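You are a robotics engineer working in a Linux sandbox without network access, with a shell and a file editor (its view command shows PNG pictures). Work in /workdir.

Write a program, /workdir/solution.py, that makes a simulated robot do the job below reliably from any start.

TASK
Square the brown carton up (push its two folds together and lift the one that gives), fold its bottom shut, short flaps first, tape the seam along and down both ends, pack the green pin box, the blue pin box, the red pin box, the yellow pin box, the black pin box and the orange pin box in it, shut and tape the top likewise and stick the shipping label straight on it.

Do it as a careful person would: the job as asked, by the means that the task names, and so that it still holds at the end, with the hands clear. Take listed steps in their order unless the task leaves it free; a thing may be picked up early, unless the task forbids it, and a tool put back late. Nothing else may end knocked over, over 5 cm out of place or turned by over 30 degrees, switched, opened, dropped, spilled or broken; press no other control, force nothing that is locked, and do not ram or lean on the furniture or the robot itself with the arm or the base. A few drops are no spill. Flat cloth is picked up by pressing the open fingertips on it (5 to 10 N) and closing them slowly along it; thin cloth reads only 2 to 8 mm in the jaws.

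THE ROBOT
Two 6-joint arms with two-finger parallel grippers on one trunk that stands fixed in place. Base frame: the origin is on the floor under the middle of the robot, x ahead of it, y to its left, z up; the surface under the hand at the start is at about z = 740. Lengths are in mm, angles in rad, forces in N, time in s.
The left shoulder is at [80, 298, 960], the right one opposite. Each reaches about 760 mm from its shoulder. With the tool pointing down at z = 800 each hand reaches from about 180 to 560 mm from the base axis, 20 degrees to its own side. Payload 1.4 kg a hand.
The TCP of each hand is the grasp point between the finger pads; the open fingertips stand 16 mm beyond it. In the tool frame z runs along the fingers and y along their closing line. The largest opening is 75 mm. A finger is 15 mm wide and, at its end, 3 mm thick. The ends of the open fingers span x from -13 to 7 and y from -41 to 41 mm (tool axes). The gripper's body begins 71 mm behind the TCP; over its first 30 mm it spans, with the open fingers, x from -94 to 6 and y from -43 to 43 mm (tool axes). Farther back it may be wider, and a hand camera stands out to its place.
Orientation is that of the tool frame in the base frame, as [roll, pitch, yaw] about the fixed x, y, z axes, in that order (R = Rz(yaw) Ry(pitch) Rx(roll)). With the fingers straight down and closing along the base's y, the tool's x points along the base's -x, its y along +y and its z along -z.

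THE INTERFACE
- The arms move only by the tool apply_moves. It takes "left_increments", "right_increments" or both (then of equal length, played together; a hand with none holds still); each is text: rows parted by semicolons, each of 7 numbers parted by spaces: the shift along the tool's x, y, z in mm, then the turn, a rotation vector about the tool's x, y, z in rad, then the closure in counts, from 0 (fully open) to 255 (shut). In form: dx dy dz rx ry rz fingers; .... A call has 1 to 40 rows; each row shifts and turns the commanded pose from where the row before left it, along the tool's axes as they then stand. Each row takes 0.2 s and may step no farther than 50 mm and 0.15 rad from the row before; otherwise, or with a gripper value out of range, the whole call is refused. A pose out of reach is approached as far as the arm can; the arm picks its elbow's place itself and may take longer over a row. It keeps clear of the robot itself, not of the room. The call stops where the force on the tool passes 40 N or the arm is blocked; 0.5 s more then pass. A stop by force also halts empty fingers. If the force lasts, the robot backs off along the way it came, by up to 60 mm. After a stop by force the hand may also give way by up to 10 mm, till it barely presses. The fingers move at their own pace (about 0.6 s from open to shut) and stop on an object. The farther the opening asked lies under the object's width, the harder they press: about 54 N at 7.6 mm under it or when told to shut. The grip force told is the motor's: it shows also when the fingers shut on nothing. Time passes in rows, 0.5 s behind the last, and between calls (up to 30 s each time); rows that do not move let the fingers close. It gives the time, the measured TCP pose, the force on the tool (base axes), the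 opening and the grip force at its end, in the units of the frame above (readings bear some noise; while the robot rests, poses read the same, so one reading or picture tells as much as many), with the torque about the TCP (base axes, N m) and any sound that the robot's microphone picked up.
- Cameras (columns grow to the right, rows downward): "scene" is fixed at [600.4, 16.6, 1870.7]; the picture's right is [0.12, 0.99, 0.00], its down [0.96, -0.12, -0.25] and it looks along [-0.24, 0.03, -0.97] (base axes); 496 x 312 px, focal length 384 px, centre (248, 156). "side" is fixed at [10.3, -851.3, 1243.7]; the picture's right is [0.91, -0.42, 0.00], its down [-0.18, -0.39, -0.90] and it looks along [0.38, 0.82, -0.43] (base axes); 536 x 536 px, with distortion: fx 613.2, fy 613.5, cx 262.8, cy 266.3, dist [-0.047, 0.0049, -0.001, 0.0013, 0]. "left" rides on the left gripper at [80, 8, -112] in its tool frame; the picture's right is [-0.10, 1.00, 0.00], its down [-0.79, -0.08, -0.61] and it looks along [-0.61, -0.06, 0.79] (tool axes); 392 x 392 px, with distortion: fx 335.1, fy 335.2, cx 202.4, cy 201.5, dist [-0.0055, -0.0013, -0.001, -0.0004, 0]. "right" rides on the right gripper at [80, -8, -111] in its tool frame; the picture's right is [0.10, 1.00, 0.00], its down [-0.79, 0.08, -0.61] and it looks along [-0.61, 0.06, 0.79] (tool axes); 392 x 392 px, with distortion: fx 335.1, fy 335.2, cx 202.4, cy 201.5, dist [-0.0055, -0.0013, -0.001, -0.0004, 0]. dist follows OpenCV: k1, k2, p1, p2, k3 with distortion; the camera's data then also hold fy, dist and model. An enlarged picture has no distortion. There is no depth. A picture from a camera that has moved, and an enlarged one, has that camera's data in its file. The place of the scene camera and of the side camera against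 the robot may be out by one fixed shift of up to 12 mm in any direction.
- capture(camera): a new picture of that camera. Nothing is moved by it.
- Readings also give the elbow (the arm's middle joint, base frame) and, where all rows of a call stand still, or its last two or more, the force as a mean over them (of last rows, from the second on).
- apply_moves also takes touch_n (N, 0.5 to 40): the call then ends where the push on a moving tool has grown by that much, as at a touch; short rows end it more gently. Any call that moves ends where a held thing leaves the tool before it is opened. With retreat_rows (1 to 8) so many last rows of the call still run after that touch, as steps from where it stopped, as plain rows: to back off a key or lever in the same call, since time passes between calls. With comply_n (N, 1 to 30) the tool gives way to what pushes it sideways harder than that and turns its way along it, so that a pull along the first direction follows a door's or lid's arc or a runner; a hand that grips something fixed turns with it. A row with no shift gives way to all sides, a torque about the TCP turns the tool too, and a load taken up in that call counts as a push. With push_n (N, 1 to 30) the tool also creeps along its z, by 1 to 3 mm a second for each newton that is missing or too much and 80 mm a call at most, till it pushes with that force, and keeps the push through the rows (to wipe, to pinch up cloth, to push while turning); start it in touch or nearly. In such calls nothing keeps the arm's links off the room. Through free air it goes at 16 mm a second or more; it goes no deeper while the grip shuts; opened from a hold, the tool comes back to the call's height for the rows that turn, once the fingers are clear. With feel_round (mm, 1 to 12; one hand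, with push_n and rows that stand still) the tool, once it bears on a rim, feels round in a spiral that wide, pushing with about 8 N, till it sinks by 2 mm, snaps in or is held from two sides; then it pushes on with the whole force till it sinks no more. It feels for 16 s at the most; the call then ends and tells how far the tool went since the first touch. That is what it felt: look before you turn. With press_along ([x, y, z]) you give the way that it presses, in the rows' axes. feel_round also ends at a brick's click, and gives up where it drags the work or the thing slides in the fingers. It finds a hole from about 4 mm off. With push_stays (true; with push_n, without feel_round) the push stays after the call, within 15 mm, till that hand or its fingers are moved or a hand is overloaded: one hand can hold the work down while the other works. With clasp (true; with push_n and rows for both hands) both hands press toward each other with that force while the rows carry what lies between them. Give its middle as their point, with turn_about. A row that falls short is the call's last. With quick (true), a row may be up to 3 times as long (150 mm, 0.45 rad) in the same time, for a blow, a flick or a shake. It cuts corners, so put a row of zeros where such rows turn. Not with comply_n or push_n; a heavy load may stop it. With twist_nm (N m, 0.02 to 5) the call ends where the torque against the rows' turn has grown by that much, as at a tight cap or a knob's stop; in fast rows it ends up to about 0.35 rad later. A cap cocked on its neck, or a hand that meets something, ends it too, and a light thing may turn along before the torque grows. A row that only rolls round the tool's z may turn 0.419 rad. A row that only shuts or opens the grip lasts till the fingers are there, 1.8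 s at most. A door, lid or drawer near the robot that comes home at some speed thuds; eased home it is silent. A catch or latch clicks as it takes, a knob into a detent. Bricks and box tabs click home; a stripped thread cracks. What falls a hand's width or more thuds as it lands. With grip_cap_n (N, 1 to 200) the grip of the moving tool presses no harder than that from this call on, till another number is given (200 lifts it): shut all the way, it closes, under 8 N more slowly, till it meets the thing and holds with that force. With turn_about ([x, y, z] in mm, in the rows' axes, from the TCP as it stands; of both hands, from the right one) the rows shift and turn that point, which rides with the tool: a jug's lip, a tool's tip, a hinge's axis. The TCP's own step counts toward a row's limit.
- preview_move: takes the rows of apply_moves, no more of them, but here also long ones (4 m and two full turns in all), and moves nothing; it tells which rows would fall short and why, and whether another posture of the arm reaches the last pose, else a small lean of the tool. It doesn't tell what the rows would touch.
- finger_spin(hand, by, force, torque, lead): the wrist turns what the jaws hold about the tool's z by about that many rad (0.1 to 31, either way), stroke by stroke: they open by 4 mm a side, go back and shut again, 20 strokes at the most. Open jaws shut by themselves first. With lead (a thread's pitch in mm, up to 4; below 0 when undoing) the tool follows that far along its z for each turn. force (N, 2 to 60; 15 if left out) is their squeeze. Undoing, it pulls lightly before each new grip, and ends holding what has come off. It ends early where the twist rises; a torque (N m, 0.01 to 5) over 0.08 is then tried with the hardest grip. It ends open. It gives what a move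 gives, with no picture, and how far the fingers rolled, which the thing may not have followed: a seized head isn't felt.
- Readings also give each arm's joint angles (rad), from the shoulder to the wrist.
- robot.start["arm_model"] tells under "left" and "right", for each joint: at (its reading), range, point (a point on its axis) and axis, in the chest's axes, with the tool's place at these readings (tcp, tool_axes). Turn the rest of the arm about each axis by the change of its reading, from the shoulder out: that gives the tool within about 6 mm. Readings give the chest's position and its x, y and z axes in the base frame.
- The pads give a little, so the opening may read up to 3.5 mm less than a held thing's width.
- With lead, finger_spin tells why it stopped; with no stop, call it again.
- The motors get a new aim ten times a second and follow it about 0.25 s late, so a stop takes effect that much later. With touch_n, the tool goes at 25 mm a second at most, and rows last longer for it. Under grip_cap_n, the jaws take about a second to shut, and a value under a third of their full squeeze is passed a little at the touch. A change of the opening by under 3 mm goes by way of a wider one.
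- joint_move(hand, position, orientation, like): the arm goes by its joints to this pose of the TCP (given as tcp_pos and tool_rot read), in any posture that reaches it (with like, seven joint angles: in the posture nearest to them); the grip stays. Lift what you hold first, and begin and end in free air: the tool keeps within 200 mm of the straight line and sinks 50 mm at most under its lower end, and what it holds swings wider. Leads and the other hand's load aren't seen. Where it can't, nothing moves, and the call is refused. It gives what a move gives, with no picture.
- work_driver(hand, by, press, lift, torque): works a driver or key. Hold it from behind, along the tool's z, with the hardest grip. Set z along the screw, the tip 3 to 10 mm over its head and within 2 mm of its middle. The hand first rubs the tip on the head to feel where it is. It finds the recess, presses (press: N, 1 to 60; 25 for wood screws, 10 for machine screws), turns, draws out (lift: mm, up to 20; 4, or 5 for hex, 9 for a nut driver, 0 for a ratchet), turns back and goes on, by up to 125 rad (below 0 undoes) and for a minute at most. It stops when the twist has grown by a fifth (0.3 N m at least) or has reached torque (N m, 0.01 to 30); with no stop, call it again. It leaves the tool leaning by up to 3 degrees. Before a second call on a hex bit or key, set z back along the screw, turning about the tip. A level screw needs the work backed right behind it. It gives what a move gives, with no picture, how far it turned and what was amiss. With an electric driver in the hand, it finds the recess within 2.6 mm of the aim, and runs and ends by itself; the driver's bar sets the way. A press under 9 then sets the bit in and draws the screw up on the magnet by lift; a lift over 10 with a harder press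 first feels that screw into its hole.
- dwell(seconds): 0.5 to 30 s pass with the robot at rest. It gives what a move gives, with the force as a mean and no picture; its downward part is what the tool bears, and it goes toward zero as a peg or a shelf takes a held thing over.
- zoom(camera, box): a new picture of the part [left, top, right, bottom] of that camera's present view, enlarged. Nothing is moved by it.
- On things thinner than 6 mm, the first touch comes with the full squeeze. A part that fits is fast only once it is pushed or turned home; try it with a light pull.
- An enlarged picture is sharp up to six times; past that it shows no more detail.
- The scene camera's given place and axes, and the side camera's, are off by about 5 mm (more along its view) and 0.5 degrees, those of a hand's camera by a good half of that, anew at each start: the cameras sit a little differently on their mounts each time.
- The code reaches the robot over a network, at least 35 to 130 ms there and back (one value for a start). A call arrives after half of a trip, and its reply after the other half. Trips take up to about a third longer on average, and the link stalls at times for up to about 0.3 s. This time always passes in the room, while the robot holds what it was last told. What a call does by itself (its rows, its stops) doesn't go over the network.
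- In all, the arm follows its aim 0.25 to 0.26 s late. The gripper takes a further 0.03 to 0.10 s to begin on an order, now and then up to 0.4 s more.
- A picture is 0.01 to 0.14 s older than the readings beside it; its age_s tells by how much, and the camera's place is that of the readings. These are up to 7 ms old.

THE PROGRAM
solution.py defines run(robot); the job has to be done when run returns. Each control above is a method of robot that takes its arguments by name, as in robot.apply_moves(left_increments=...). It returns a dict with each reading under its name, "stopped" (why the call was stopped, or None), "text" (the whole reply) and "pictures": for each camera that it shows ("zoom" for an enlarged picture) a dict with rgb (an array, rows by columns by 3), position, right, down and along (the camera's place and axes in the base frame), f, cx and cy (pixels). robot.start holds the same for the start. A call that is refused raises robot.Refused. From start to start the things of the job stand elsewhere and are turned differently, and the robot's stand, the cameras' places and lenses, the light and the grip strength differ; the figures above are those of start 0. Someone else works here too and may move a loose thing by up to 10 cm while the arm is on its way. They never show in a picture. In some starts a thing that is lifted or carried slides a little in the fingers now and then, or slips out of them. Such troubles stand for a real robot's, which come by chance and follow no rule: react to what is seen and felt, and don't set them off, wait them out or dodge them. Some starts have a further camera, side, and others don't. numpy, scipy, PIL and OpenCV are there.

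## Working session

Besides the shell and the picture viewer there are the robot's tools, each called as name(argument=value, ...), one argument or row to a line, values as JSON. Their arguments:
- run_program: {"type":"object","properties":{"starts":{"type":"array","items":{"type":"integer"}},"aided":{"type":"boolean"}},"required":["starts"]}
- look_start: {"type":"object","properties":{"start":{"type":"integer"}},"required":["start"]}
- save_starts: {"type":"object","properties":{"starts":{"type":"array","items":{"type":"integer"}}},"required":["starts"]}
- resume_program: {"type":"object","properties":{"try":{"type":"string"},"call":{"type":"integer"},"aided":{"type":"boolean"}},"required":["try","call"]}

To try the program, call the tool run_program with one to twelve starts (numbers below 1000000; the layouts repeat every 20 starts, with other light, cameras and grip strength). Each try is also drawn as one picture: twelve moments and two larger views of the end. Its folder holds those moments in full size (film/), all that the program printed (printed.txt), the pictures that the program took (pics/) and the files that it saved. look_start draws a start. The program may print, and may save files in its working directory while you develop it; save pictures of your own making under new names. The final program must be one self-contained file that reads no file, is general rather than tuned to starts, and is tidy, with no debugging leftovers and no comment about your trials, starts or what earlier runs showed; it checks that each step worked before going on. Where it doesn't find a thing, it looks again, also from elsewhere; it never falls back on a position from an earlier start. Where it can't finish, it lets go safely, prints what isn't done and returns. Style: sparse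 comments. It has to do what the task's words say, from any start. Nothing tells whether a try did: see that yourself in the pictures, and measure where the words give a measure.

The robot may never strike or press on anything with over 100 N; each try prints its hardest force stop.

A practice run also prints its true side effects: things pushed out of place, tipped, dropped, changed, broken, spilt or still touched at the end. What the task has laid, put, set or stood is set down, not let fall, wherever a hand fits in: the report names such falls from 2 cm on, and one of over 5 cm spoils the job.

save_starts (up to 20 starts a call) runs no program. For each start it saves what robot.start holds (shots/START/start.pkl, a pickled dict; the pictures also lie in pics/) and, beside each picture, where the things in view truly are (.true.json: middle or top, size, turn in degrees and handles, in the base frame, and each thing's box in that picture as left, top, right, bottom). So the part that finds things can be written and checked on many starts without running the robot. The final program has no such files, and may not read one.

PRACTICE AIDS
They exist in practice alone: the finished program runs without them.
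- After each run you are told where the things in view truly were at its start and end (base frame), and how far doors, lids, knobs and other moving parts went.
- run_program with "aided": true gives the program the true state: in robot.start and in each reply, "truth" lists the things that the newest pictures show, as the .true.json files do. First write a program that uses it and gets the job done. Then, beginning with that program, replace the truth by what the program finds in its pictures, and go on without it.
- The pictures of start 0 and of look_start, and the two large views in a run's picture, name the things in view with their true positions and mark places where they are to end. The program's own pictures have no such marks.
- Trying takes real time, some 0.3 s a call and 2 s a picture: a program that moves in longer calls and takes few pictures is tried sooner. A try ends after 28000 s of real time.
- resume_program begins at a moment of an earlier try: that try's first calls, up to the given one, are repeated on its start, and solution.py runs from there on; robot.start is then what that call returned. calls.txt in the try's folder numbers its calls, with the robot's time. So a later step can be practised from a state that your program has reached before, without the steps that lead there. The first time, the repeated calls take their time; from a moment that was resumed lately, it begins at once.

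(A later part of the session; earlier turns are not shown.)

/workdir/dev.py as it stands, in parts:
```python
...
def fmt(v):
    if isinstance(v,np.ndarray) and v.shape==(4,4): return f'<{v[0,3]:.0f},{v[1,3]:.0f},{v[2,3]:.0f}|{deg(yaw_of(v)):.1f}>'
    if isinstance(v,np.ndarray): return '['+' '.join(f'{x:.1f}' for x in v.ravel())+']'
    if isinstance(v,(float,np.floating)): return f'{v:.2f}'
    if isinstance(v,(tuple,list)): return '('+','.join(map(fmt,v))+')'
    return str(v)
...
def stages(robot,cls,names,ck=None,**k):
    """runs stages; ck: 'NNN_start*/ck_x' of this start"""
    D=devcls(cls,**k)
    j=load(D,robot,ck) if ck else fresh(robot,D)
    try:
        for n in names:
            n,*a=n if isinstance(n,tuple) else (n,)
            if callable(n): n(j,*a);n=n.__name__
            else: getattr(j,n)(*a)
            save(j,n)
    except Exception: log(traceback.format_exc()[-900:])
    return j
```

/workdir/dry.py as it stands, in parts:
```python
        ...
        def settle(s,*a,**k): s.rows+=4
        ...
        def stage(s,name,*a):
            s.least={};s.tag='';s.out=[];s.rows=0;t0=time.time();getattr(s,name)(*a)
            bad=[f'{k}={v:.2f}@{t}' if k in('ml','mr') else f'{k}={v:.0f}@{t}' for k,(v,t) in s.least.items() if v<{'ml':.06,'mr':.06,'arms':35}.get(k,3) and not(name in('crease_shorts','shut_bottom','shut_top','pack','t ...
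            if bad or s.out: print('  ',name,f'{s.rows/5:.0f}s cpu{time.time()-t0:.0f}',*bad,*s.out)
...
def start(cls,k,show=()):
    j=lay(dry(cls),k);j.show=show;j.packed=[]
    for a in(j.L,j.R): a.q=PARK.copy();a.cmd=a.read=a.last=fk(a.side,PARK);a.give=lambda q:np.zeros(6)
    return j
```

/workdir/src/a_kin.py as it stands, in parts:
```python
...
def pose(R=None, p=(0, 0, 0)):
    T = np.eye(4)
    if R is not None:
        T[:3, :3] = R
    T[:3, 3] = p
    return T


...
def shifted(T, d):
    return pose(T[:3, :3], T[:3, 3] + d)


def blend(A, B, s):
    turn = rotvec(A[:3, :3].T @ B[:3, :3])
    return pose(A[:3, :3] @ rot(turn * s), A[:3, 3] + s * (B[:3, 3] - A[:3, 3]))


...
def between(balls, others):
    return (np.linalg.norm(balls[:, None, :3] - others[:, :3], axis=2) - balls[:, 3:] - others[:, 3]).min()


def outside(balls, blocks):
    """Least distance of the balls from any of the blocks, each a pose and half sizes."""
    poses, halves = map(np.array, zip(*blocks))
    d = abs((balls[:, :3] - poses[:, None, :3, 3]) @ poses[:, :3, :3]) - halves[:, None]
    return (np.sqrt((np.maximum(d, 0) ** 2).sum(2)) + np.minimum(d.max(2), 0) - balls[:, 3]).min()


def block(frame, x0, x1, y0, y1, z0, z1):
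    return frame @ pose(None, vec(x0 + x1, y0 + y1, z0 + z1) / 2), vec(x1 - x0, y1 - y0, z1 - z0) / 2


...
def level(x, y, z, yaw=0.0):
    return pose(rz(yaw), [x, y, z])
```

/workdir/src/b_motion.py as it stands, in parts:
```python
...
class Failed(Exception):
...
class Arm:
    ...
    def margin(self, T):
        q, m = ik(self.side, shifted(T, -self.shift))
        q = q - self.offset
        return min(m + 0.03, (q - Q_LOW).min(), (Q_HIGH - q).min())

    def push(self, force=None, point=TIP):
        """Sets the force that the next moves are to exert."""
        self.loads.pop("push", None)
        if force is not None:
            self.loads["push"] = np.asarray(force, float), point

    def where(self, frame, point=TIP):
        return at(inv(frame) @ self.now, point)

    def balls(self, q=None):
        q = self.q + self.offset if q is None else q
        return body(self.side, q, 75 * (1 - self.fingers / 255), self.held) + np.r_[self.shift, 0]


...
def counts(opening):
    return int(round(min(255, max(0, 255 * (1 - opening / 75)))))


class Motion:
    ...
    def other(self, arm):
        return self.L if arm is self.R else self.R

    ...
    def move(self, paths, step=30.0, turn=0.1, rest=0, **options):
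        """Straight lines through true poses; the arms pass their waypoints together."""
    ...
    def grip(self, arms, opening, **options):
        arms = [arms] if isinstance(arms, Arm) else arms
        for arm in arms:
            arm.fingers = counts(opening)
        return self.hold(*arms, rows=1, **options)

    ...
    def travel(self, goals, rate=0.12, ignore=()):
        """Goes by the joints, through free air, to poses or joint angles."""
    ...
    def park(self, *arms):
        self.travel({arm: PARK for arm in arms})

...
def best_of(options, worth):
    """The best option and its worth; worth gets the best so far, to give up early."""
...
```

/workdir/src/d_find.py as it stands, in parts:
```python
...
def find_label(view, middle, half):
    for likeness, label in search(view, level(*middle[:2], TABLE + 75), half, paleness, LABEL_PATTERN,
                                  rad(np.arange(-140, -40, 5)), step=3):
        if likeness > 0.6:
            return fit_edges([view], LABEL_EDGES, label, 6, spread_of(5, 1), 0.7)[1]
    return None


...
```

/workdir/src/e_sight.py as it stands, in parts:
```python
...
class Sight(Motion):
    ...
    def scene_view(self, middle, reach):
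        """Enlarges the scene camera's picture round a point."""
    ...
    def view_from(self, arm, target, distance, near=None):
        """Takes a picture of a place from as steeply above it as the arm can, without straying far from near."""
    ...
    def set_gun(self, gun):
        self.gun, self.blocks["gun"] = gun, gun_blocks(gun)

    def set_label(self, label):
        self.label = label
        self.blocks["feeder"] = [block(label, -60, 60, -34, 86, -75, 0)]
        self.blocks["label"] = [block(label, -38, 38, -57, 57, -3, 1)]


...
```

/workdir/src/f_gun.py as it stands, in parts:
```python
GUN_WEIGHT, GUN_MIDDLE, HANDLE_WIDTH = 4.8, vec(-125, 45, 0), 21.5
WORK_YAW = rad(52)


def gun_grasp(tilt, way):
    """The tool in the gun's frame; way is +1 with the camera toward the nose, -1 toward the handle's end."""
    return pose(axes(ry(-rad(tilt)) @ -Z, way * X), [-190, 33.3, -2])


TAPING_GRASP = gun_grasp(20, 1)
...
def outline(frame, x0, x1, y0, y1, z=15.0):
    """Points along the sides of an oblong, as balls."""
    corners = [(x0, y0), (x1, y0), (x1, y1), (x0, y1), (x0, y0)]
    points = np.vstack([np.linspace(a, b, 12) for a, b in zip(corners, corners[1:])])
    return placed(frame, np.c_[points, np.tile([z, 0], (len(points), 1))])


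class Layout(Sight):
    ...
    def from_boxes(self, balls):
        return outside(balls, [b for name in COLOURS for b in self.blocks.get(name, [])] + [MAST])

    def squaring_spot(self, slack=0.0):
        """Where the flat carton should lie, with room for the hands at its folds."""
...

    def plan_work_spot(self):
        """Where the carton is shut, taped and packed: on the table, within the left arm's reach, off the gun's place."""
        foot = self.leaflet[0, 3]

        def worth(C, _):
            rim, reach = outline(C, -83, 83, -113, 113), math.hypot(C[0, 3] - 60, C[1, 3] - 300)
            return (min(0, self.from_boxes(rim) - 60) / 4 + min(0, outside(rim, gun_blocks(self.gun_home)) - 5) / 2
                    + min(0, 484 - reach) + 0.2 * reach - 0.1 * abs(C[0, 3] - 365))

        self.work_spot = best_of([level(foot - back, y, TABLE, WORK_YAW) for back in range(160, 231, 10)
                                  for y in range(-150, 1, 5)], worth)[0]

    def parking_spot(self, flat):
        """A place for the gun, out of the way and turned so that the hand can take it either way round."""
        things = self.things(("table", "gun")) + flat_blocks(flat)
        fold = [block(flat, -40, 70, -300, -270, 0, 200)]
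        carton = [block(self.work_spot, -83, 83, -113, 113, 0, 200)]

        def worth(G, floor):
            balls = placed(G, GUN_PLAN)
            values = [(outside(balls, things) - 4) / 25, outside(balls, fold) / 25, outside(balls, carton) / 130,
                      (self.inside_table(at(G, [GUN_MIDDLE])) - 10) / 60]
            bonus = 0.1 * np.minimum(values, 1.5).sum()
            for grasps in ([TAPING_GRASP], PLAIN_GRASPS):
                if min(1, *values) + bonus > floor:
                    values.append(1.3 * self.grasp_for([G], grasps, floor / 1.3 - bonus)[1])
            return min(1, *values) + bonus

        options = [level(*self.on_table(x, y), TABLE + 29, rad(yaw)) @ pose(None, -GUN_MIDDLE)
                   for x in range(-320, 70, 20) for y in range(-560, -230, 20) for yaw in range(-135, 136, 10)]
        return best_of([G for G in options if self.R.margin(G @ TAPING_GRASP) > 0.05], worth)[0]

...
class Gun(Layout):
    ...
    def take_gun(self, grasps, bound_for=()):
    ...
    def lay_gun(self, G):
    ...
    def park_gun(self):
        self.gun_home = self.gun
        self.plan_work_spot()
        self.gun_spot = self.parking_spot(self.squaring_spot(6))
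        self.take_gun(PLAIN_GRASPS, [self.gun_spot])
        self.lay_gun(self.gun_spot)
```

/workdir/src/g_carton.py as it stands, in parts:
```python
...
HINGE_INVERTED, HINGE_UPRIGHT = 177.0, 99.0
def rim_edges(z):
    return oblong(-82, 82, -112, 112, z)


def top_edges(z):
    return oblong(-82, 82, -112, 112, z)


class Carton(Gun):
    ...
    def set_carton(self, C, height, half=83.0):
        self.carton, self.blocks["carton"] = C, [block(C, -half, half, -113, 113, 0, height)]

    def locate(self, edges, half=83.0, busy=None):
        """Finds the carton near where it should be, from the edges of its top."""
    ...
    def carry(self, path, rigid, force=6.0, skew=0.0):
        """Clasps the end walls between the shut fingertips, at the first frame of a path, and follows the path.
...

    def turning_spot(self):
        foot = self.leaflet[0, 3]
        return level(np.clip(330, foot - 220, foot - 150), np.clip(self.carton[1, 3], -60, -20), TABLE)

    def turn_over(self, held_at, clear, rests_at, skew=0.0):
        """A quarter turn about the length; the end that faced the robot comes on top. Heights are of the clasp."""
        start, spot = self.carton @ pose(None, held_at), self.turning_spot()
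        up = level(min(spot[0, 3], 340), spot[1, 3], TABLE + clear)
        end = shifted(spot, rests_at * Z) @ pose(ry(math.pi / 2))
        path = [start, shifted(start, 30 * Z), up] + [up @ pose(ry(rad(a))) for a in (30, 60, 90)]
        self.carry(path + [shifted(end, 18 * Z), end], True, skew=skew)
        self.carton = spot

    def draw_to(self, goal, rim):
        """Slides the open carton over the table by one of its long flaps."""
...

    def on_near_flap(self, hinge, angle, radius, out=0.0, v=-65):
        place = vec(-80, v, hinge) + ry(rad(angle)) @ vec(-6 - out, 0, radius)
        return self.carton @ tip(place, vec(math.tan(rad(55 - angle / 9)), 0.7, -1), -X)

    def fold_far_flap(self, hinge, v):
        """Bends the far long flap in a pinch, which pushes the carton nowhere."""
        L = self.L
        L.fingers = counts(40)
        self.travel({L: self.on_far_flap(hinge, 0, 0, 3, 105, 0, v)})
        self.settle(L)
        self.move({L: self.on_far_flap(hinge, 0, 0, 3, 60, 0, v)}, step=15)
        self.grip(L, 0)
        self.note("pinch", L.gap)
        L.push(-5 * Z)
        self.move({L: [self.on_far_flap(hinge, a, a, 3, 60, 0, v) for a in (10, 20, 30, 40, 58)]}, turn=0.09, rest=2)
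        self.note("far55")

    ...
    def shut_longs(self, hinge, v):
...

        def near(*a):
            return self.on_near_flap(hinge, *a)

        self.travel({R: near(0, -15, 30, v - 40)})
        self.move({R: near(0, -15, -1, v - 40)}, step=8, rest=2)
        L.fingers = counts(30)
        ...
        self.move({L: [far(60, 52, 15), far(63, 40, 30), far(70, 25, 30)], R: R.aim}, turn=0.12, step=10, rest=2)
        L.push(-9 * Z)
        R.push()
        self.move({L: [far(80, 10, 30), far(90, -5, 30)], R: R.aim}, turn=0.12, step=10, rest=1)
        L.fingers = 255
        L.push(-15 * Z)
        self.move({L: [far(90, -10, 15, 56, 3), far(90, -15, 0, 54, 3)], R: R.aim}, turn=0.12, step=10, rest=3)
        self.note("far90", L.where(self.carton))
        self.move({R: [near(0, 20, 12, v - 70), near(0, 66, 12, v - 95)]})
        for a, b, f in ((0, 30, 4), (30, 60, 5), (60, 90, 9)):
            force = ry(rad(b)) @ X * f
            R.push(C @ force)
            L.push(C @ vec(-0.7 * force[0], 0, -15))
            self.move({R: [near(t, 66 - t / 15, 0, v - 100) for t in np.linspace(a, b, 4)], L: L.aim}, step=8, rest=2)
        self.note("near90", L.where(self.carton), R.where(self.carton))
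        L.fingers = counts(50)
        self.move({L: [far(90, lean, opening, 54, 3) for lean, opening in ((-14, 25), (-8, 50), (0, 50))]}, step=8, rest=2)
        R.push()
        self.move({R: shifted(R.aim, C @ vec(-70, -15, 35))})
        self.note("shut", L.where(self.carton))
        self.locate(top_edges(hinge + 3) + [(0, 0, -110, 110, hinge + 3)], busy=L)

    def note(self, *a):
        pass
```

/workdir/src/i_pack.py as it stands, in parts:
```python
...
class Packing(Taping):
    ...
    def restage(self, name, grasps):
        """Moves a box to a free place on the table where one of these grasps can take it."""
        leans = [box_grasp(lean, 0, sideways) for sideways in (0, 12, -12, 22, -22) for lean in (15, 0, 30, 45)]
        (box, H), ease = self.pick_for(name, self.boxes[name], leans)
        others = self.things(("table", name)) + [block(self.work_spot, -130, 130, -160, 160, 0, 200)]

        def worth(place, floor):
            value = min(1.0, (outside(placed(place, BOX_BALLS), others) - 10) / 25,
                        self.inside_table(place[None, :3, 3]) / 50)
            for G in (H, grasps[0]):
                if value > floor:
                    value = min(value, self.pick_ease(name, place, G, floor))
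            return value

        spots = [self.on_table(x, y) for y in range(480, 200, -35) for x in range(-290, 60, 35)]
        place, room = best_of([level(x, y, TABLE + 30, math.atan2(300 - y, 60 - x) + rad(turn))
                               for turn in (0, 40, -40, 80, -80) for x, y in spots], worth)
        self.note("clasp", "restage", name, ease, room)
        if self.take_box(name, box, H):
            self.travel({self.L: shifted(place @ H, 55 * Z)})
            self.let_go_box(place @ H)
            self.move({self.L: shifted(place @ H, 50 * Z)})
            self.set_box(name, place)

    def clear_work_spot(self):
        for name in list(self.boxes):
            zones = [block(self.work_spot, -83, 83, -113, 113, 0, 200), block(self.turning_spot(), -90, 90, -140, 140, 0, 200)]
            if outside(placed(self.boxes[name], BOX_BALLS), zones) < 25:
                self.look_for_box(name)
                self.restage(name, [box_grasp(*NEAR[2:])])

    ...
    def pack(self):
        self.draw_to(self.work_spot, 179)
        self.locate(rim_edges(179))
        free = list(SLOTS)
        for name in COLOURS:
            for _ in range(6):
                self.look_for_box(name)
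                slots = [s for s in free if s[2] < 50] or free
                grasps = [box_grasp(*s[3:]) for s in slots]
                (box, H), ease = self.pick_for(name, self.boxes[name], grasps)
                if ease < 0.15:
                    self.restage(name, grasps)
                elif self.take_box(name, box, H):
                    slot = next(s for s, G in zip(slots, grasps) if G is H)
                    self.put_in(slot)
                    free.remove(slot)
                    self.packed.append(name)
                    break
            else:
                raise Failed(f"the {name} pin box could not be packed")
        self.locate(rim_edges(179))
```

```bash
cd /workdir && cat > src/h_tape.py <<'E'


TAIL, END_LEAN = 52.0, 49.0
ON_WALL, ON_TOP, IN_AIR = vec(0.5, 0, 0.6), vec(0.5, 0.6, 0), vec(0.6, 0.6, 0.6)


class Taping(Carton):
    def gun_on(self, top, s, h, lean):
        """The tool with the gun's roller s along the seam and h over the top, the handle leaning forward."""
        lean = rad(lean)
        nose, back = -(Z * math.cos(lean) + Y * math.sin(lean)), Z * math.sin(lean) - Y * math.cos(lean)
        return self.carton @ pose(np.column_stack([nose, back, np.cross(nose, back)]), [0, s, top + h]) @ self.grasp

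    def roll(self, s, h, lean, force=(0, 0), free=IN_AIR, **options):
        """Moves the roller, pressing along and up; what it lags by in the free directions is added to the next move."""
        R, C, roller = self.R, self.carton, inv(self.grasp)[:3, 3]
        R.push(C[:3, :3] @ vec(0, *force), roller)
        self.move({R: shifted(self.gun_on(self.top, s, h, lean), C[:3, :3] @ self.lag)}, **{"step": 6, **options})
        place = R.where(C, roller) - self.top * Z
        self.lag = np.clip(self.lag + free * (vec(0, s, h) - place), -14, 14)
        self.note("roll", s, h, place, self.lag, self.reply["text"].count("rip"))
        return place

    def pinning(self, poses):
        """Where the left fingertips can press on the far flap while the gun passes these poses."""
        L, R = self.L, self.R
        passing = np.vstack([R.balls(R.ik(T)) for T in poses])

        def hand(option, up=0.0):
            v, inward, along, turn = option
            return self.carton @ tip([62, v, self.top + up], vec(-inward, -along, -1), rz(rad(turn)) @ Y)

        def worth(option, floor):
            value = min(1.0, min(L.margin(hand(option, up)) for up in (0, 30)) / 0.12)
            if value > floor:
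                value = min(value, (between(L.balls(L.ik(hand(option))), passing) - 15) / 50)
            return min(value, self.ease(L, [hand(option)], ("arm", "carton"), floor)) if value > floor else value

        option, ease = best_of(itertools.product((20, -20, 55, -60, 90), (0.5, 0.8, 1.1, 1.5, 1.9), (0.4, 0.8, 0, 1.3, -0.3),
                                                 (0, 45, -45, -90, 90)), worth)
        self.note("clasp", option, ease)
        return hand(option), hand(option, 30)

    def pin(self):
        """The left hand makes way for the gun and holds the carton down by its far edge."""
        L = self.L
        L.push()
        self.move({L: shifted(L.aim, self.carton[:3, :3] @ vec(0, 15, 22))}, step=12)
        L.fingers = 255
        pin, over = self.pinning([self.gun_on(self.top, *e) for e in (
            (-55, 12, 14), (0, 12, 20), (50, 12, 32), (105, 12, END_LEAN), (128, 5, END_LEAN), (128, -TAIL, END_LEAN),
            (133, -TAIL, 36))])
        self.travel({L: over})
        self.move({L: pin}, step=10)
        L.push(-15 * Z)
        self.move({L: pin}, rest=2)

    def start_strip(self):
        """Feels for the top, then lays tape up the right end wall and onto the seam. Corners are passed unloaded."""
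        R = self.R
        self.lag = np.zeros(3)
        R.push()
        self.travel({R: self.gun_on(self.top, -92, 45, 12)})
        self.move({R: self.gun_on(self.top, -92, 26, 12)})
        self.settle(R)
        self.roll(-92, 12, 12, (0, -1.5), ON_TOP, step=4, rest=1)
        self.grasp = shifted(self.grasp, (self.roll(-92, 12, 12, (0, -2), ON_TOP, rest=1)[2] - 11.5) * -X)
        for s, h in ((-100, 28), (-145, 20), (-145, -TAIL)):
            self.roll(s, h, 12, step=14, free=IN_AIR * (h < 0))
        self.heard = ""
        self.roll(-127, -TAIL, 12, free=ON_WALL)
        self.lag[1] = 0
        wall = self.roll(-125, -TAIL, 12, (6.5, 0), ON_WALL, rest=3)[1]
        self.carton = shifted(self.carton, (wall + 123.5) * self.carton[:3, 1])
        for h in (-38, -25, -13):
            self.roll(-125, h, 12, (6.5, 1.5), ON_WALL, step=4)
        self.note("wall")
        for s, h, force, free in ((-125, -13, (3, 0.7), ON_WALL), (-125, -13, (0.3, 0), ON_WALL), (-124, 6, (0, 0), ON_WALL),
                                  (-114, 15, (0, 0), IN_AIR), (-104, 15, (0, 0), IN_AIR)):
            self.roll(s, h, 12, force, free)
        self.lag[2] = 0
        self.roll(-104, 12, 12, (0, -2), ON_TOP)
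        self.roll(-104, 12, 12, (0, -6.5), ON_TOP, rest=2)
        for s in (-80, -55):
            self.roll(s, 12, 12, (1, -6.5), ON_TOP)
        return "snap" not in self.heard and self.heard.count("rip") > 2

    def end_strip(self):
        """Runs on along the seam and down the left end wall, and tips the blade onto the tape."""
        for s, lean in ((-15, 18), (25, 26), (55, 37), (80, END_LEAN), (93, END_LEAN), (103, END_LEAN)):
            self.roll(s, 12, lean, (0.9, -6.5), ON_TOP, step=7)
        self.note("laid")
        for s, h, force, free in ((103, 12, (0.4, -3), ON_TOP), (103, 12, (0, -0.3), ON_TOP), (120, 12, (0, 0), ON_TOP),
                                  (130, 2, (0, 0), IN_AIR), (130, -10, (0, 0), IN_AIR)):
            self.roll(s, h, END_LEAN, force, free)
        self.lag[1] = 0
        self.roll(127, -10, END_LEAN, (-2, 0), ON_WALL)
        self.roll(127, -10, END_LEAN, (-6.5, 0), ON_WALL, rest=2)
        for h in (-24, -38, -TAIL - 2):
            self.roll(127, h, END_LEAN, (-6.5, -1.3), ON_WALL, step=4)
        self.note("down")
        whole = "snap" not in self.heard
        self.heard = ""
        for lean in (42, 36, 30):
            if "snap" not in self.heard:
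                self.roll(127, -TAIL, lean, (-4, 0), ON_WALL, turn=0.05, rest=2)
        self.roll(138, -TAIL, 36)
        self.roll(150, -10, 22, step=14)
        self.roll(150, 60, 5, step=20)
        self.R.push()
        return whole

    def tape(self, top):
        """The left hand is holding both long flaps down."""
        L, self.top = self.L, top
        self.take_gun([TAPING_GRASP])
        self.note("started", self.start_strip())
        self.pin()
        self.note("ended", self.end_strip())
        L.push()
        self.move({L: shifted(L.aim, 30 * Z)})
        self.park(L)
        self.lay_gun(self.gun_spot)
E
python3 - <<'E'
s=open('/workdir/src/f_gun.py').read()
a=s.index('    def plan_work_spot');b=s.index('    def parking_spot')
s=s[:a]+'''    def plan_spots(self):
        """Where the carton is shut and taped (the gun must clear the mast), turned over, and packed."""
        foot = self.leaflet[0, 3]
        x = np.clip(380, foot - 230, foot - 139)
        y, yaw = (np.interp(x, [332, 350, 380, 420], a) for a in ([-175, -150, -105, -70], [32, 36, 44, 50]))
        self.work_spot = level(x, y, TABLE, rad(yaw))
        x = np.clip(330, foot - 220, foot - 150)
        self.middle_spot = level(x, -40, TABLE)

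        def worth(C, _):
            reach = math.hypot(C[0, 3] - 60, C[1, 3] - 300)
            return min(0, self.from_boxes(outline(C, -83, 83, -113, 113)) - 60) / 4 + min(0, 484 - reach) + 0.2 * reach

        self.packing_spot = best_of([level(x, y, TABLE, rad(40)) for y in range(-100, 1, 5)], worth)[0]

'''+s[b:]
s=s.replace("WORK_YAW = rad(52)\n","").replace("self.plan_work_spot()","self.plan_spots()").replace("[-190, 33.3, -2]","[-188 + 2 * way, 33.3, -2]")
open('/workdir/src/f_gun.py','w').write(s)
s=open('/workdir/src/g_carton.py').read()
a=s.index('    def turning_spot');b=s.index('    def turn_over')
s=s[:a]+s[b:]
s=s.replace("self.turning_spot()","self.middle_spot")
s=s.replace('''        spot = self.middle_spot
        self.carry([blend(self.carton, spot, s) @ pose(None, [-15, 0, 155]) for s in np.linspace(0, 1, 5)], False, 5)
        self.carton = spot
        self.locate(top_edges(HINGE_INVERTED + 3))
''','''        self.slide_to(self.middle_spot, 150)
        self.locate(top_edges(HINGE_INVERTED + 3))
''').replace('''    def turn_over(''','''    def slide_to(self, goal, height):
        self.carry([blend(self.carton, goal, s) @ pose(None, [-15, 0, height]) for s in np.linspace(0, 1, 5)], False)
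        self.carton = goal

    def turn_over(''')
open('/workdir/src/g_carton.py','w').write(s)
s=open('/workdir/src/i_pack.py').read()
s=s.replace("self.turning_spot()","self.middle_spot").replace("self.draw_to(self.work_spot, 179)","self.draw_to(self.packing_spot, 179)").replace("block(self.work_spot, -130","block(self.packing_spot, -130").replace("zones = [block(self.work_spot,","zones = [block(self.packing_spot,")
s=s.rstrip('\n')+'''
        self.draw_to(self.work_spot, 179)
        self.locate(rim_edges(179))
'''
open('/workdir/src/i_pack.py','w').write(s)
E
cat > t_d.py <<'E'
exec(open('dry.py').read())
for k in map(int,sys.argv[2:]):
    j=start(Packing,k,('clasp',));j.gun_home=j.gun;j.plan_spots();print(k,j.leaflet[:2,3],fmt(j.work_spot))
    j.gun_spot=j.parking_spot(j.squaring_spot(6));j.set_gun(j.gun_spot);j.carton=j.squaring_spot();j.stage('clear_work_spot')
    if 'd' in sys.argv[1]: j.set_carton(j.middle_spot,256);j.stage('ready_bottom')
    if 'b' in sys.argv[1]: j.set_carton(j.work_spot,256);j.stage('shut_bottom');j.stage('tape',180)
    if 'u' in sys.argv[1]: j.set_carton(j.work_spot,180);j.stage('stand_upright')
    if 'p' in sys.argv[1]: j.set_carton(j.middle_spot,179);j.stage('pack')
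    if 't' in sys.argv[1]: j.set_carton(j.work_spot,179);j.stage('shut_top');j.stage('tape',102)
    if 's' in sys.argv[1]: j.set_carton(j.work_spot,102);j.stage('slide_to',j.middle_spot,70)
E
sed -i 's/j.show=show;j.packed=\[\]/j.show=show;j.packed=[];j.reply={"text":""}/' dry.py
(python3 t_d.py dbuts 9 6 > tmp/o1 2>&1 & python3 t_d.py dbuts 0 17 > tmp/o2 2>&1; wait); cat tmp/o1 tmp/o2 | cut -c1-330
```

```text
9 [471.6  79.2] <333,-174,740|32.1>
   ready_bottom 21s cpu0 clasp((81.5,0,50),1.0)
   shut_bottom 40s cpu0 r:self=-4@far55
   tape 105s cpu1 mr=0.05@ended/j4 r:gun=-6@ r:mast=-6@roll clasp((90,1.9,0.8,90),(0.54))
   stand_upright 81s cpu2 clasp((60,35,0),(1.0)) clasp((60,35,0),(1.0)) clasp((60,35,0),(1.0)) clasp((60,35,0),(1.0)) clasp((27,45,0),(0.95)) clasp((27,60,0),(0.59)) clasp((27,50,0),(0.62)) clasp((27,55,0),(0.57))
   shut_top 53s cpu0 mr=0.00@far55/j3 arms=25@shorts/15,15 r:plat=-55@far55
   tape 104s cpu1 r:gun=-6@ r:mast=-6@roll clasp((20,1.9,1.3,0),(0.54))
   slide_to 17s cpu1 clasp((60,-5,0),(0.88)) clasp((60,35,0),(1.0)) clasp((60,-5,0),(1.0)) clasp((60,30,0),(0.98))
6 [ 487.4 -137.2] <348,-152,740|35.6>
   clear_work_spot 39s cpu0 clasp('restage','black',1.0,1.0) clasp('restage','green',1.0,1.0)
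   ready_bottom 23s cpu0 clasp((81.5,0,50),1.0)
   tape 106s cpu1 r:mast=-2@roll clasp((90,1.9,0.8,90),(0.54))
   stand_upright 83s cpu2 clasp((60,35,0),(1.0)) clasp((60,35,0),(1.0)) clasp((60,35,0),(1.0)) clasp((60,35,0),(1.0)) clasp((35,55,0),(0.64)) clasp((27,60,0),(0.70)) clasp((45,50,0),(0.41)) clasp((27,55,0),(0.60))
   shut_top 54s cpu0 mr=0.03@far55/j3 arms=18@shorts/15,15 r:plat=-26@far55
   tape 103s cpu1 r:plat=1@roll r:mast=-2@roll clasp((90,1.9,0.8,90),(0.54))
   slide_to 15s cpu0 clasp((60,-5,0),(0.88)) clasp((60,35,0),(1.0)) clasp((60,-5,0),(1.0)) clasp((60,30,0),(0.98))
0 [588.7  40.3] <380,-105,740|44.0>
   ready_bottom 20s cpu0 clasp((81.5,0,50),1.0)
   tape 107s cpu1 clasp((20,1.9,0.8,90),(0.56))
   stand_upright 75s cpu2 clasp((60,35,0),(1.0)) clasp((60,40,0),(0.98)) clasp((60,35,0),(1.0)) clasp((60,40,0),(1.0)) clasp((35,55,0),(1.0)) clasp((27,70,0),(0.67)) clasp((27,50,0),(0.96)) clasp((27,65,0),(0.74))
   shut_top 54s cpu0 arms=18@shorts/15,15
   tape 106s cpu1 r:plat=1@roll clasp((20,1.9,0.8,90),(0.56))
   slide_to 17s cpu0 clasp((60,5,0),(0.91)) clasp((60,35,0),(1.0)) clasp((60,5,0),(1.0)) clasp((60,35,0),(1.0))
17 [651.6 -32.2] <422,-70,740|50.0>
   ready_bottom 22s cpu0 clasp((-81.5,0,35),1.0)
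   tape 107s cpu1 clasp((20,1.9,0.8,90),(0.56))
   stand_upright 78s cpu2 clasp((60,35,0),(1.0)) clasp((68,40,0),(0.94)) clasp((60,35,0),(1.0)) clasp((68,40,0),(1.0)) clasp((27,65,0),(0.81)) clasp((27,75,0),(0.51)) clasp((27,60,0),(0.86)) clasp((35,70,0),(0.34))
   shut_top 54s cpu0 arms=18@shorts/15,15
   tape 107s cpu1 clasp((20,1.9,0.8,90),(0.56))
   slide_to 19s cpu1 clasp((60,25,0),(0.97)) clasp((60,40,0),(0.98)) clasp((60,25,0),(1.0)) clasp((60,40,0),(1.0))
```

```bash
cd /workdir && python3 - <<'E'
s=open('/workdir/src/g_carton.py').read()
a=s.index('    def on_near_flap');b=s.index('    def fold_far_flap')
s=s[:a]+'''    def near_flap_hand(self, hinge, v):
        """Gives poses of the right hand on the near long flap, leaning so that it clears that flap and the robot."""
        R = self.R

        def hand(option, angle, radius, out=0.0, back=100):
            lean, along, roll = option
            place = vec(-80, v - back, hinge) + ry(rad(angle)) @ vec(-6 - out, 0, radius)
            way = vec(math.tan(rad(lean - angle / 9)), along, -1)
            return self.carton @ tip(place, way, -X) @ pose(rz(rad(roll)))

        def worth(option, floor):
            cost = abs(np.subtract(option, (55, 0.7, 0))) @ [0.004, 0.2, 0.002]
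            poses = [hand(option, *p) for p in ((0, -15, 30, 45), (0, -15, 0, 45), (0, 66, 12), (45, 63), (90, 60))]
            ease = self.ease(R, poses, ("arm", "carton"), floor + cost)
            if ease > floor + cost:
                flap = [block(self.carton, -83, -80, -110, 110, hinge, hinge + 80)]
                ease = min(ease, 0.5 + outside(R.balls(R.ik(poses[1]))[15:22], flap) / 10)
            return ease - cost

        option, ease = best_of(itertools.product((55, 47, 40, 33), (0.7, 0.35, 1.1), (0, -45, 45, -90, 90)), worth)
        self.note("clasp", option, ease)
        return lambda *place: hand(option, *place)

'''+s[b:]
s=s.replace('''        def near(*a):
            return self.on_near_flap(hinge, *a)

        self.travel({R: near(0, -15, 30, v - 40)})
        self.move({R: near(0, -15, -1, v - 40)}, step=8, rest=2)''','''        near = self.near_flap_hand(hinge, v)
        self.travel({R: near(0, -15, 30, 45)})
        self.move({R: near(0, -15, -1, 45)}, step=8, rest=2)''').replace("near(0, 20, 12, v - 70), near(0, 66, 12, v - 95)","near(0, 20, 12, 70), near(0, 66, 12, 95)").replace("near(t, 66 - t / 15, 0, v - 100)","near(t, 66 - t / 15)")
open('/workdir/src/g_carton.py','w').write(s)
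s=open('/workdir/src/h_tape.py').read()
s=s.replace('''        passing = np.vstack([R.balls(R.ik(T)) for T in poses])
''','''        passing = np.vstack([R.balls(R.ik(T)) for T in poses])
        passing[np.arange(len(passing)) % (len(passing) // len(poses)) > 25, 3] -= 30
''').replace("- 15) / 50)","- 15) / 45)")
open('/workdir/src/h_tape.py','w').write(s)
E
(python3 t_d.py bt 9 6 > tmp/o1 2>&1 & python3 t_d.py bt 0 13 > tmp/o2 2>&1; wait); cat tmp/o1 tmp/o2 | cut -c1-330
```

```text
9 [471.6  79.2] <333,-174,740|32.1>
   shut_bottom 40s cpu0 clasp((55,0.7,90),(0.82))
   tape 104s cpu1 mr=0.05@ended/j4 arms=30@down/21,30 r:gun=-6@ r:mast=-6@roll clasp((20,0.8,0.8,0),1.0)
   shut_top 58s cpu1 arms=18@shorts/15,15 clasp((33,0.7,90),(0.69))
   tape 103s cpu1 arms=30@down/21,30 r:gun=-6@ r:plat=1@roll r:mast=-6@roll clasp((20,0.8,0.8,0),1.0)
6 [ 487.4 -137.2] <348,-152,740|35.6>
   clear_work_spot 39s cpu0 clasp('restage','black',1.0,1.0) clasp('restage','green',1.0,1.0)
   shut_bottom 43s cpu0 arms=4@clasp/15,15 clasp((55,0.7,-45),(0.91))
   tape 104s cpu1 arms=30@down/21,30 r:mast=-2@roll clasp((20,0.8,0.8,0),1.0)
   shut_top 56s cpu1 arms=18@shorts/15,15 clasp((33,0.7,90),(0.73))
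   tape 101s cpu1 arms=30@down/21,30 r:mast=-2@roll clasp((20,0.8,0.8,0),1.0)
0 [588.7  40.3] <380,-105,740|44.0>
   shut_bottom 38s cpu0 arms=16@clasp/15,15 clasp((55,0.35,0),(0.93))
   tape 104s cpu1 arms=30@down/21,30 clasp((20,0.8,0.8,0),1.0)
   shut_top 60s cpu0 arms=18@shorts/15,15 clasp((47,0.7,90),(0.78))
   tape 105s cpu1 r:plat=1@roll clasp((20,0.8,0.4,0),1.0)
13 [520.   82.2] <380,-105,740|44.0>
   shut_bottom 38s cpu0 arms=16@clasp/15,15 clasp((55,0.35,0),(0.93))
   tape 110s cpu1 arms=30@down/21,30 clasp((20,0.8,0.8,0),1.0)
   shut_top 59s cpu1 arms=18@shorts/15,15 clasp((47,0.7,90),(0.78))
   tape 113s cpu1 r:plat=1@roll clasp((20,0.8,0.4,0),1.0)
```

```bash
cd /workdir && python3 - <<'E'
s=open('/workdir/src/g_carton.py').read()
s=s.replace('''                ease = min(ease, 0.5 + outside(R.balls(R.ik(poses[1]))[15:22], flap) / 10)
''','''                balls = R.balls(R.ik(poses[1]))
                ease = min(ease, 0.5 + outside(balls[15:22], flap) / 10, between(balls, self.L.balls()) / 30)
''')
open('/workdir/src/g_carton.py','w').write(s)
E
cat > src/j_label.py <<'E'


LABEL_ACROSS = -32.0
LABEL_BALLS = np.array([[x, 0, z, 22] for x in (-20, 20) for z in (45, 90)], float)


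def label_hand(frame, y, z, pitch, way, x=0.0):
    """Fingers along the label's length, pitched down, one above the other."""
    return frame @ tip([x, y, z], rx(-rad(pitch)) @ Y, way * X)


class Labelling(Packing):
    def look_for_label(self):
        middle = self.label[:3, 3]
        self.park(self.R)
        label = find_label(self.scene_view(middle, 220), middle, (160, 160))
        for distance in (260, 360):
            if label is None:
                label = find_label(self.view_from(self.R, middle, distance), middle, (160, 160))
        if label is None:
            raise Failed("the label was not found")
        self.set_label(label)

    def take_label(self):
        """Pinches the end that juts out of the feeder and peels the label off."""
        R = self.R
        self.look_for_label()
        R.fingers = counts(30)

        def path(pitch, way):
            at_end = label_hand(self.label, -43, -4, pitch, way)
            return [at_end @ pose(None, -back * Z) for back in (45, 25, 0)] + [
                label_hand(self.label, y, z, pitch, way) for y, z in ((-38, 6), (-46, 20), (-52, 55), (-45, 115))]

        (pitch, way), ease = best_of(itertools.product((45, 52, 60, 67), (-1, 1)), lambda o, floor: self.ease(
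            R, path(*o), ("arm", "label", "feeder"), floor) - o[0] / 70 - 0.1 * o[1])
        self.note("clasp", pitch, way, ease)
        poses = path(pitch, way)
        self.travel({R: poses[0]})
        self.move({R: poses[1]})
        self.settle(R)
        self.move({R: poses[2]}, step=8)
        self.settle(R, tolerance=1.2)
        self.move({R: poses[3]}, step=4)
        self.grip(R, 0)
        self.note("pinched", R.where(self.label), R.force)
        self.move({R: poses[4:]}, step=7)
        R.held = LABEL_BALLS
        del self.blocks["label"]
        return way

    def lay_label(self, way):
        """Lays the free end on first; the left fingers hold it down while the right ones let go."""
        L, R, top = self.L, self.R, self.carton @ pose(None, [LABEL_ACROSS, 0, HINGE_UPRIGHT + 3])

        def left(v, z):
            return top @ tip([0, v, z], vec(0.15, -0.7, -1), Y)

        L.fingers = counts(44)
        self.travel({R: label_hand(top, -20, 110, 28, way)})
        self.move({R: label_hand(top, -18, 75, 28, way)})
        self.settle(R)
        self.note("over")
        self.move({R: [label_hand(top, y, z, 28, way) for y, z in ((-18, 58), (-28, 36), (-36, 18), (-40, 9))]}, step=5, rest=2)
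        R.held = None
        self.note("lying", R.where(top), R.force)
        self.travel({L: left(35, 50)})
        self.move({L: left(35, 3)}, step=10)
        L.push(-6 * Z)
        self.move({L: left(35, 0)}, rest=1)
        self.move({L: left(5, 0)}, step=5, rest=1)
        self.note("pressed", L.where(top))
        self.grip(R, 10)
        self.move({R: [label_hand(top, y, z, 28, way) for y, z in ((-62, 10), (-90, 12), (-130, 60))]}, step=6)
        self.note("freed")
        self.move({L: left(-52, 0)}, step=5, rest=1)
        L.push()
        self.move({L: left(-52, 40)})
        self.note("wiped")

    def stick_label(self):
        self.locate(top_edges(HINGE_UPRIGHT + 3))
        self.slide_to(self.middle_spot, 65)
        self.locate(top_edges(HINGE_UPRIGHT + 3))
        self.lay_label(self.take_label())
        self.locate(top_edges(HINGE_UPRIGHT + 3))

    def return_gun(self):
        self.take_gun(PLAIN_GRASPS, [self.gun_home])
        self.lay_gun(self.gun_home)
        self.park(self.R)
E
cat >> t_d.py <<'E'
    if 'l' in sys.argv[1]: j.set_carton(j.work_spot,102);j.look_for_label=lambda:j.park(j.R);j.stage('stick_label');j.stage('return_gun')
E
sed -i 's/start(Packing/start(Labelling/' t_d.py
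(python3 t_d.py btl 9 6 > tmp/o1 2>&1 & python3 t_d.py bl 0 17 15 > tmp/o2 2>&1; wait); cat tmp/o1 tmp/o2 | grep -v ' tape'| sed 's/clasp((6[08],[-0-9]*,0),([.0-9]*))//g' | cut -c1-230
```

```text
9 [471.6  79.2] <333,-174,740|32.1>
   shut_bottom 40s cpu0 clasp((55,0.7,90),(0.82))
   shut_top 58s cpu1 arms=18@shorts/15,15 clasp((33,0.7,90),(0.69))
   stick_label 76s cpu1 r:feeder=2@clasp r:label=-4@clasp     clasp(67,-1,(-0.17))
6 [ 487.4 -137.2] <348,-152,740|35.6>
   clear_work_spot 39s cpu0 clasp('restage','black',1.0,1.0) clasp('restage','green',1.0,1.0)
   shut_bottom 41s cpu0 clasp((55,0.7,90),(0.82))
   shut_top 56s cpu1 arms=18@shorts/15,15 clasp((33,0.7,90),(0.73))
   stick_label 79s cpu2 r:label=-4@clasp     clasp(45,-1,(0.19))
0 [588.7  40.3] <380,-105,740|44.0>
   shut_bottom 39s cpu0 clasp((55,0.7,45),(0.91))
   stick_label 75s cpu1 r:label=-4@clasp     clasp(45,-1,0.45)
17 [651.6 -32.2] <422,-70,740|50.0>
   shut_bottom 39s cpu0 clasp((55,0.7,45),(0.91))
   stick_label 76s cpu1 r:label=-7@clasp     clasp(45,-1,0.45)
15 [ 491.4 -119.7] <352,-146,740|36.6>
   clear_work_spot 17s cpu0 clasp('restage','red',1.0,1.0)
   shut_bottom 38s cpu0 clasp((55,0.7,90),(0.82))
   stick_label 79s cpu1 r:label=-7@clasp     clasp(45,-1,0.45)
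```

```bash
cd /workdir
cat > solution.py <<'E'
exec(open('/workdir/dev.py').read())
ALL=['calibrate','park_gun','clear_work_spot','square','stand_inverted','crease_shorts','ready_bottom','shut_bottom',('tape',180),'stand_upright','pack','shut_top',('tape',102),'stick_label','return_gun']
def run(robot):
    stages(robot,Labelling,ALL,pics=('locate','far55','ended','put','across','held','far90','over','lying','pressed','freed','wiped'),truths=('carried','near90','gripped','started'),quiet=('way',))
E
sed -i "s/            save(j,n)/            save(j,n+''.join(map(str,a)))/" dev.py
```

```text
(no output)
```

run_program(
  starts=[0,9],
  aided=true,
)

```text
start 0: the program ran to its end; ended at 987 s after 613 calls; force stops 1, the hardest at 45 N; side effects: pk green on the floor; pk blue on the floor; pk red on the floor; pk label is still touched; pk label does not stay where it was left; picture: runs/046_start0/film.png
truly, at the start (base frame, mm): brown carton middle [435.0, 86.0, 742.0], turned -84.0 degrees; pin box middle [315.0, 317.0, 755.0], turned -93.0 degrees; brown carton inside top [393.0, 82.0, 823.0], turned -84.0 degrees; pin box middle [355.0, 459.0, 755.0], turned -163.0 degrees; pin box middle [396.0, 262.0, 755.0], turned -49.0 degrees; pin box middle [507.0, 438.0, 755.0], turned -114.0 degrees; pin box middle [525.0, 305.0, 755.0], turned -119.0 degrees; pin box middle [601.0, 437.0, 755.0], turned -71.0 degrees; shipping label middle [326.0, -472.0, 815.0], turned -85.0 degrees; brown carton front bottom flap middle [347.0, 78.0, 742.0], turned to 0.0 degrees (shut 90.0, open 0.0); brown carton left bottom flap middle [347.0, 108.0, 748.0], turned to 0.0 degrees (shut 90.0, open 0.0); brown carton back bottom flap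 middle [362.0, -81.0, 751.0], turned to 0.0 degrees (shut 90.0, open 0.0); brown carton right bottom flap middle [369.0, -111.0, 745.0], turned to -0.0 degrees (shut 90.0, open 0.0); brown carton left wall middle [432.0, 116.0, 748.0], turned to 2.0 degrees (shut 90.0, open 0.0); brown carton back wall middle [451.0, -73.0, 751.0], turned to 178.0 degrees (shut 90.0, open 0.0); brown carton right wall middle [454.0, -103.0, 745.0], turned to 2.0 degrees (shut 90.0, open 0.0)
truly, at the end (base frame, mm): brown carton middle [495.0, 1075.0, 50.0], turned -59.0 degrees; pin box middle [106.0, 818.0, 22.0], turned -2.0 degrees; pin box middle [175.0, 699.0, 40.0], turned 49.0 degrees; pin box middle [176.0, 744.0, 22.0], turned -32.0 degrees; pin box middle [592.0, 38.0, 755.0], turned -90.0 degrees; pin box middle [353.0, -197.0, 755.0], turned 138.0 degrees; pin box middle [317.0, -224.0, 755.0], turned 138.0 degrees; shipping label middle [494.0, -453.0, 1012.0], turned 52.0 degrees; label feeder middle [352.0, -469.0, 777.0], turned -85.0 degrees; red tape gun middle [349.0, -305.0, 767.0], turned -149.0 degrees
truly, parts that move: brown carton front bottom flap turns from 90 (shut) to 0 (open) degrees: 0 at the start, -4.3 to 90.4 on the way, 89.8 at the end; brown carton left bottom flap turns from 90 (shut) to 0 (open) degrees: 0 at the start, 0 to 172 on the way, 89.7 at the end; brown carton back bottom flap turns from 90 (shut) to 0 (open) degrees: 0 at the start, 0 to 90.4 on the way, 89.7 at the end; brown carton right bottom flap turns from 90 (shut) to 0 (open) degrees: -0 at the start, -0 to 169.9 on the way, 89.7 at the end; brown carton left wall turns from 90 (shut) to 0 (open) degrees: 2 at the start, 2 to 102.6 on the way, 87.8 at the end; brown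 carton back wall turns from 90 (shut) to 0 (open) degrees: 178 at the start, 45 to 178 on the way, 92.4 at the end; brown carton right wall turns from 90 (shut) to 0 (open) degrees: 2 at the start, 2 to 135 on the way, 87.8 at the end; brown carton left top flap turns from 90 (shut) to 0 (open) degrees: 0 at the start, -1.5 to 0.8 on the way, 0.6 at the end

start 9: the program ran to its end; ended at 393 s after 205 calls; force stops 4, the hardest at 48 N; side effects: none; picture: runs/046_start9/film.png
truly, at the start (base frame, mm): brown carton middle [302.0, 130.0, 742.0], turned -90.0 degrees; pin box middle [315.0, 465.0, 755.0], turned -4.0 degrees; brown carton inside top [260.0, 130.0, 823.0], turned -90.0 degrees; pin box middle [385.0, 287.0, 755.0], turned 0.0 degrees; pin box middle [436.0, 457.0, 755.0], turned 110.0 degrees; pin box middle [298.0, 385.0, 755.0], turned 14.0 degrees; pin box middle [250.0, 300.0, 755.0], turned -20.0 degrees; pin box middle [521.0, 387.0, 755.0], turned -75.0 degrees; shipping label middle [246.0, -429.0, 815.0], turned -80.0 degrees; brown carton back wall middle [301.0, -30.0, 751.0], turned to 178.0 degrees (shut 90.0, open 0.0); brown carton back bottom flap middle [212.0, -29.0, 751.0], turned to 0.0 degrees (shut 90.0, open 0.0); brown carton front bottom flap middle [213.0, 131.0, 742.0], turned to 0.0 degrees (shut 90.0, open 0.0); brown carton left wall middle [302.0, 160.0, 748.0], turned to 2.0 degrees (shut 90.0, open 0.0); brown carton left bottom flap middle [217.0, 161.0, 748.0], turned to 0.0 degrees (shut 90.0, open 0.0); brown carton back top flap middle [390.0, -30.0, 751.0], turned to 0.0 degrees (shut 90.0, open 0.0); brown carton front top flap middle [391.0, 130.0, 742.0], turned to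 0.0 degrees (shut 90.0, open 0.0)
truly, at the end (base frame, mm): brown carton middle [323.0, 80.0, 742.0], turned -93.0 degrees; pin box middle [315.0, 465.0, 755.0], turned -4.0 degrees; brown carton inside top [281.0, 82.0, 823.0], turned -93.0 degrees; pin box middle [385.0, 287.0, 755.0], turned 0.0 degrees; pin box middle [436.0, 457.0, 755.0], turned 110.0 degrees; pin box middle [298.0, 385.0, 755.0], turned 14.0 degrees; pin box middle [250.0, 300.0, 755.0], turned -20.0 degrees; pin box middle [521.0, 387.0, 755.0], turned -75.0 degrees; shipping label middle [246.0, -429.0, 815.0], turned -80.0 degrees; brown carton back wall middle [317.0, -57.0, 828.0], turned to 148.9 degrees (shut 90.0, open 0.0); brown carton back bottom flap middle [228.0, -53.0, 828.0], turned to 0.0 degrees (shut 90.0, open 0.0); brown carton right bottom flap middle [230.0, -95.0, 783.0], turned to 0.1 degrees (shut 90.0, open 0.0); red tape gun middle [492.0, -445.0, 769.0], turned 74.0 degrees; brown carton back top flap middle [405.0, -61.0, 828.0], turned to 0.0 degrees (shut 90.0, open 0.0); label feeder middle [272.0, -425.0, 777.0], turned -80.0 degrees; brown carton front bottom flap middle [235.0, 84.0, 742.0], turned to 0.1 degrees (shut 90.0, open 0.0)
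truly, parts that move: brown carton back wall turns from 90 (shut) to 0 (open) degrees: 178 at the start, 79.9 to 178 on the way, 148.9 at the end; brown carton back bottom flap turns from 90 (shut) to 0 (open) degrees: 0 at the start, 0 to 0 on the way, 0 at the end; brown carton front bottom flap turns from 90 (shut) to 0 (open) degrees: 0 at the start, 0 to 0.1 on the way, 0.1 at the end; brown carton left wall turns from 90 (shut) to 0 (open) degrees: 2 at the start, 2 to 100.1 on the way, 31.1 at the end; brown carton left bottom flap turns from 90 (shut) to 0 (open) degrees: 0 at the start, 0 to 0 on the way, 0 at the end; brown carton back top flap turns from 90 (shut) to 0 (open) degrees: 0 at the start, 0 to 0 on the way, 0 at the end; brown carton front top flap turns from 90 (shut) to 0 (open) degrees: 0 at the start, 0 to 0.1 on the way, 0.1 at the end; brown carton left top flap turns from 90 (shut) to 0 (open) degrees: 0 at the start, 0 to 0 on the way, 0 at the end
```

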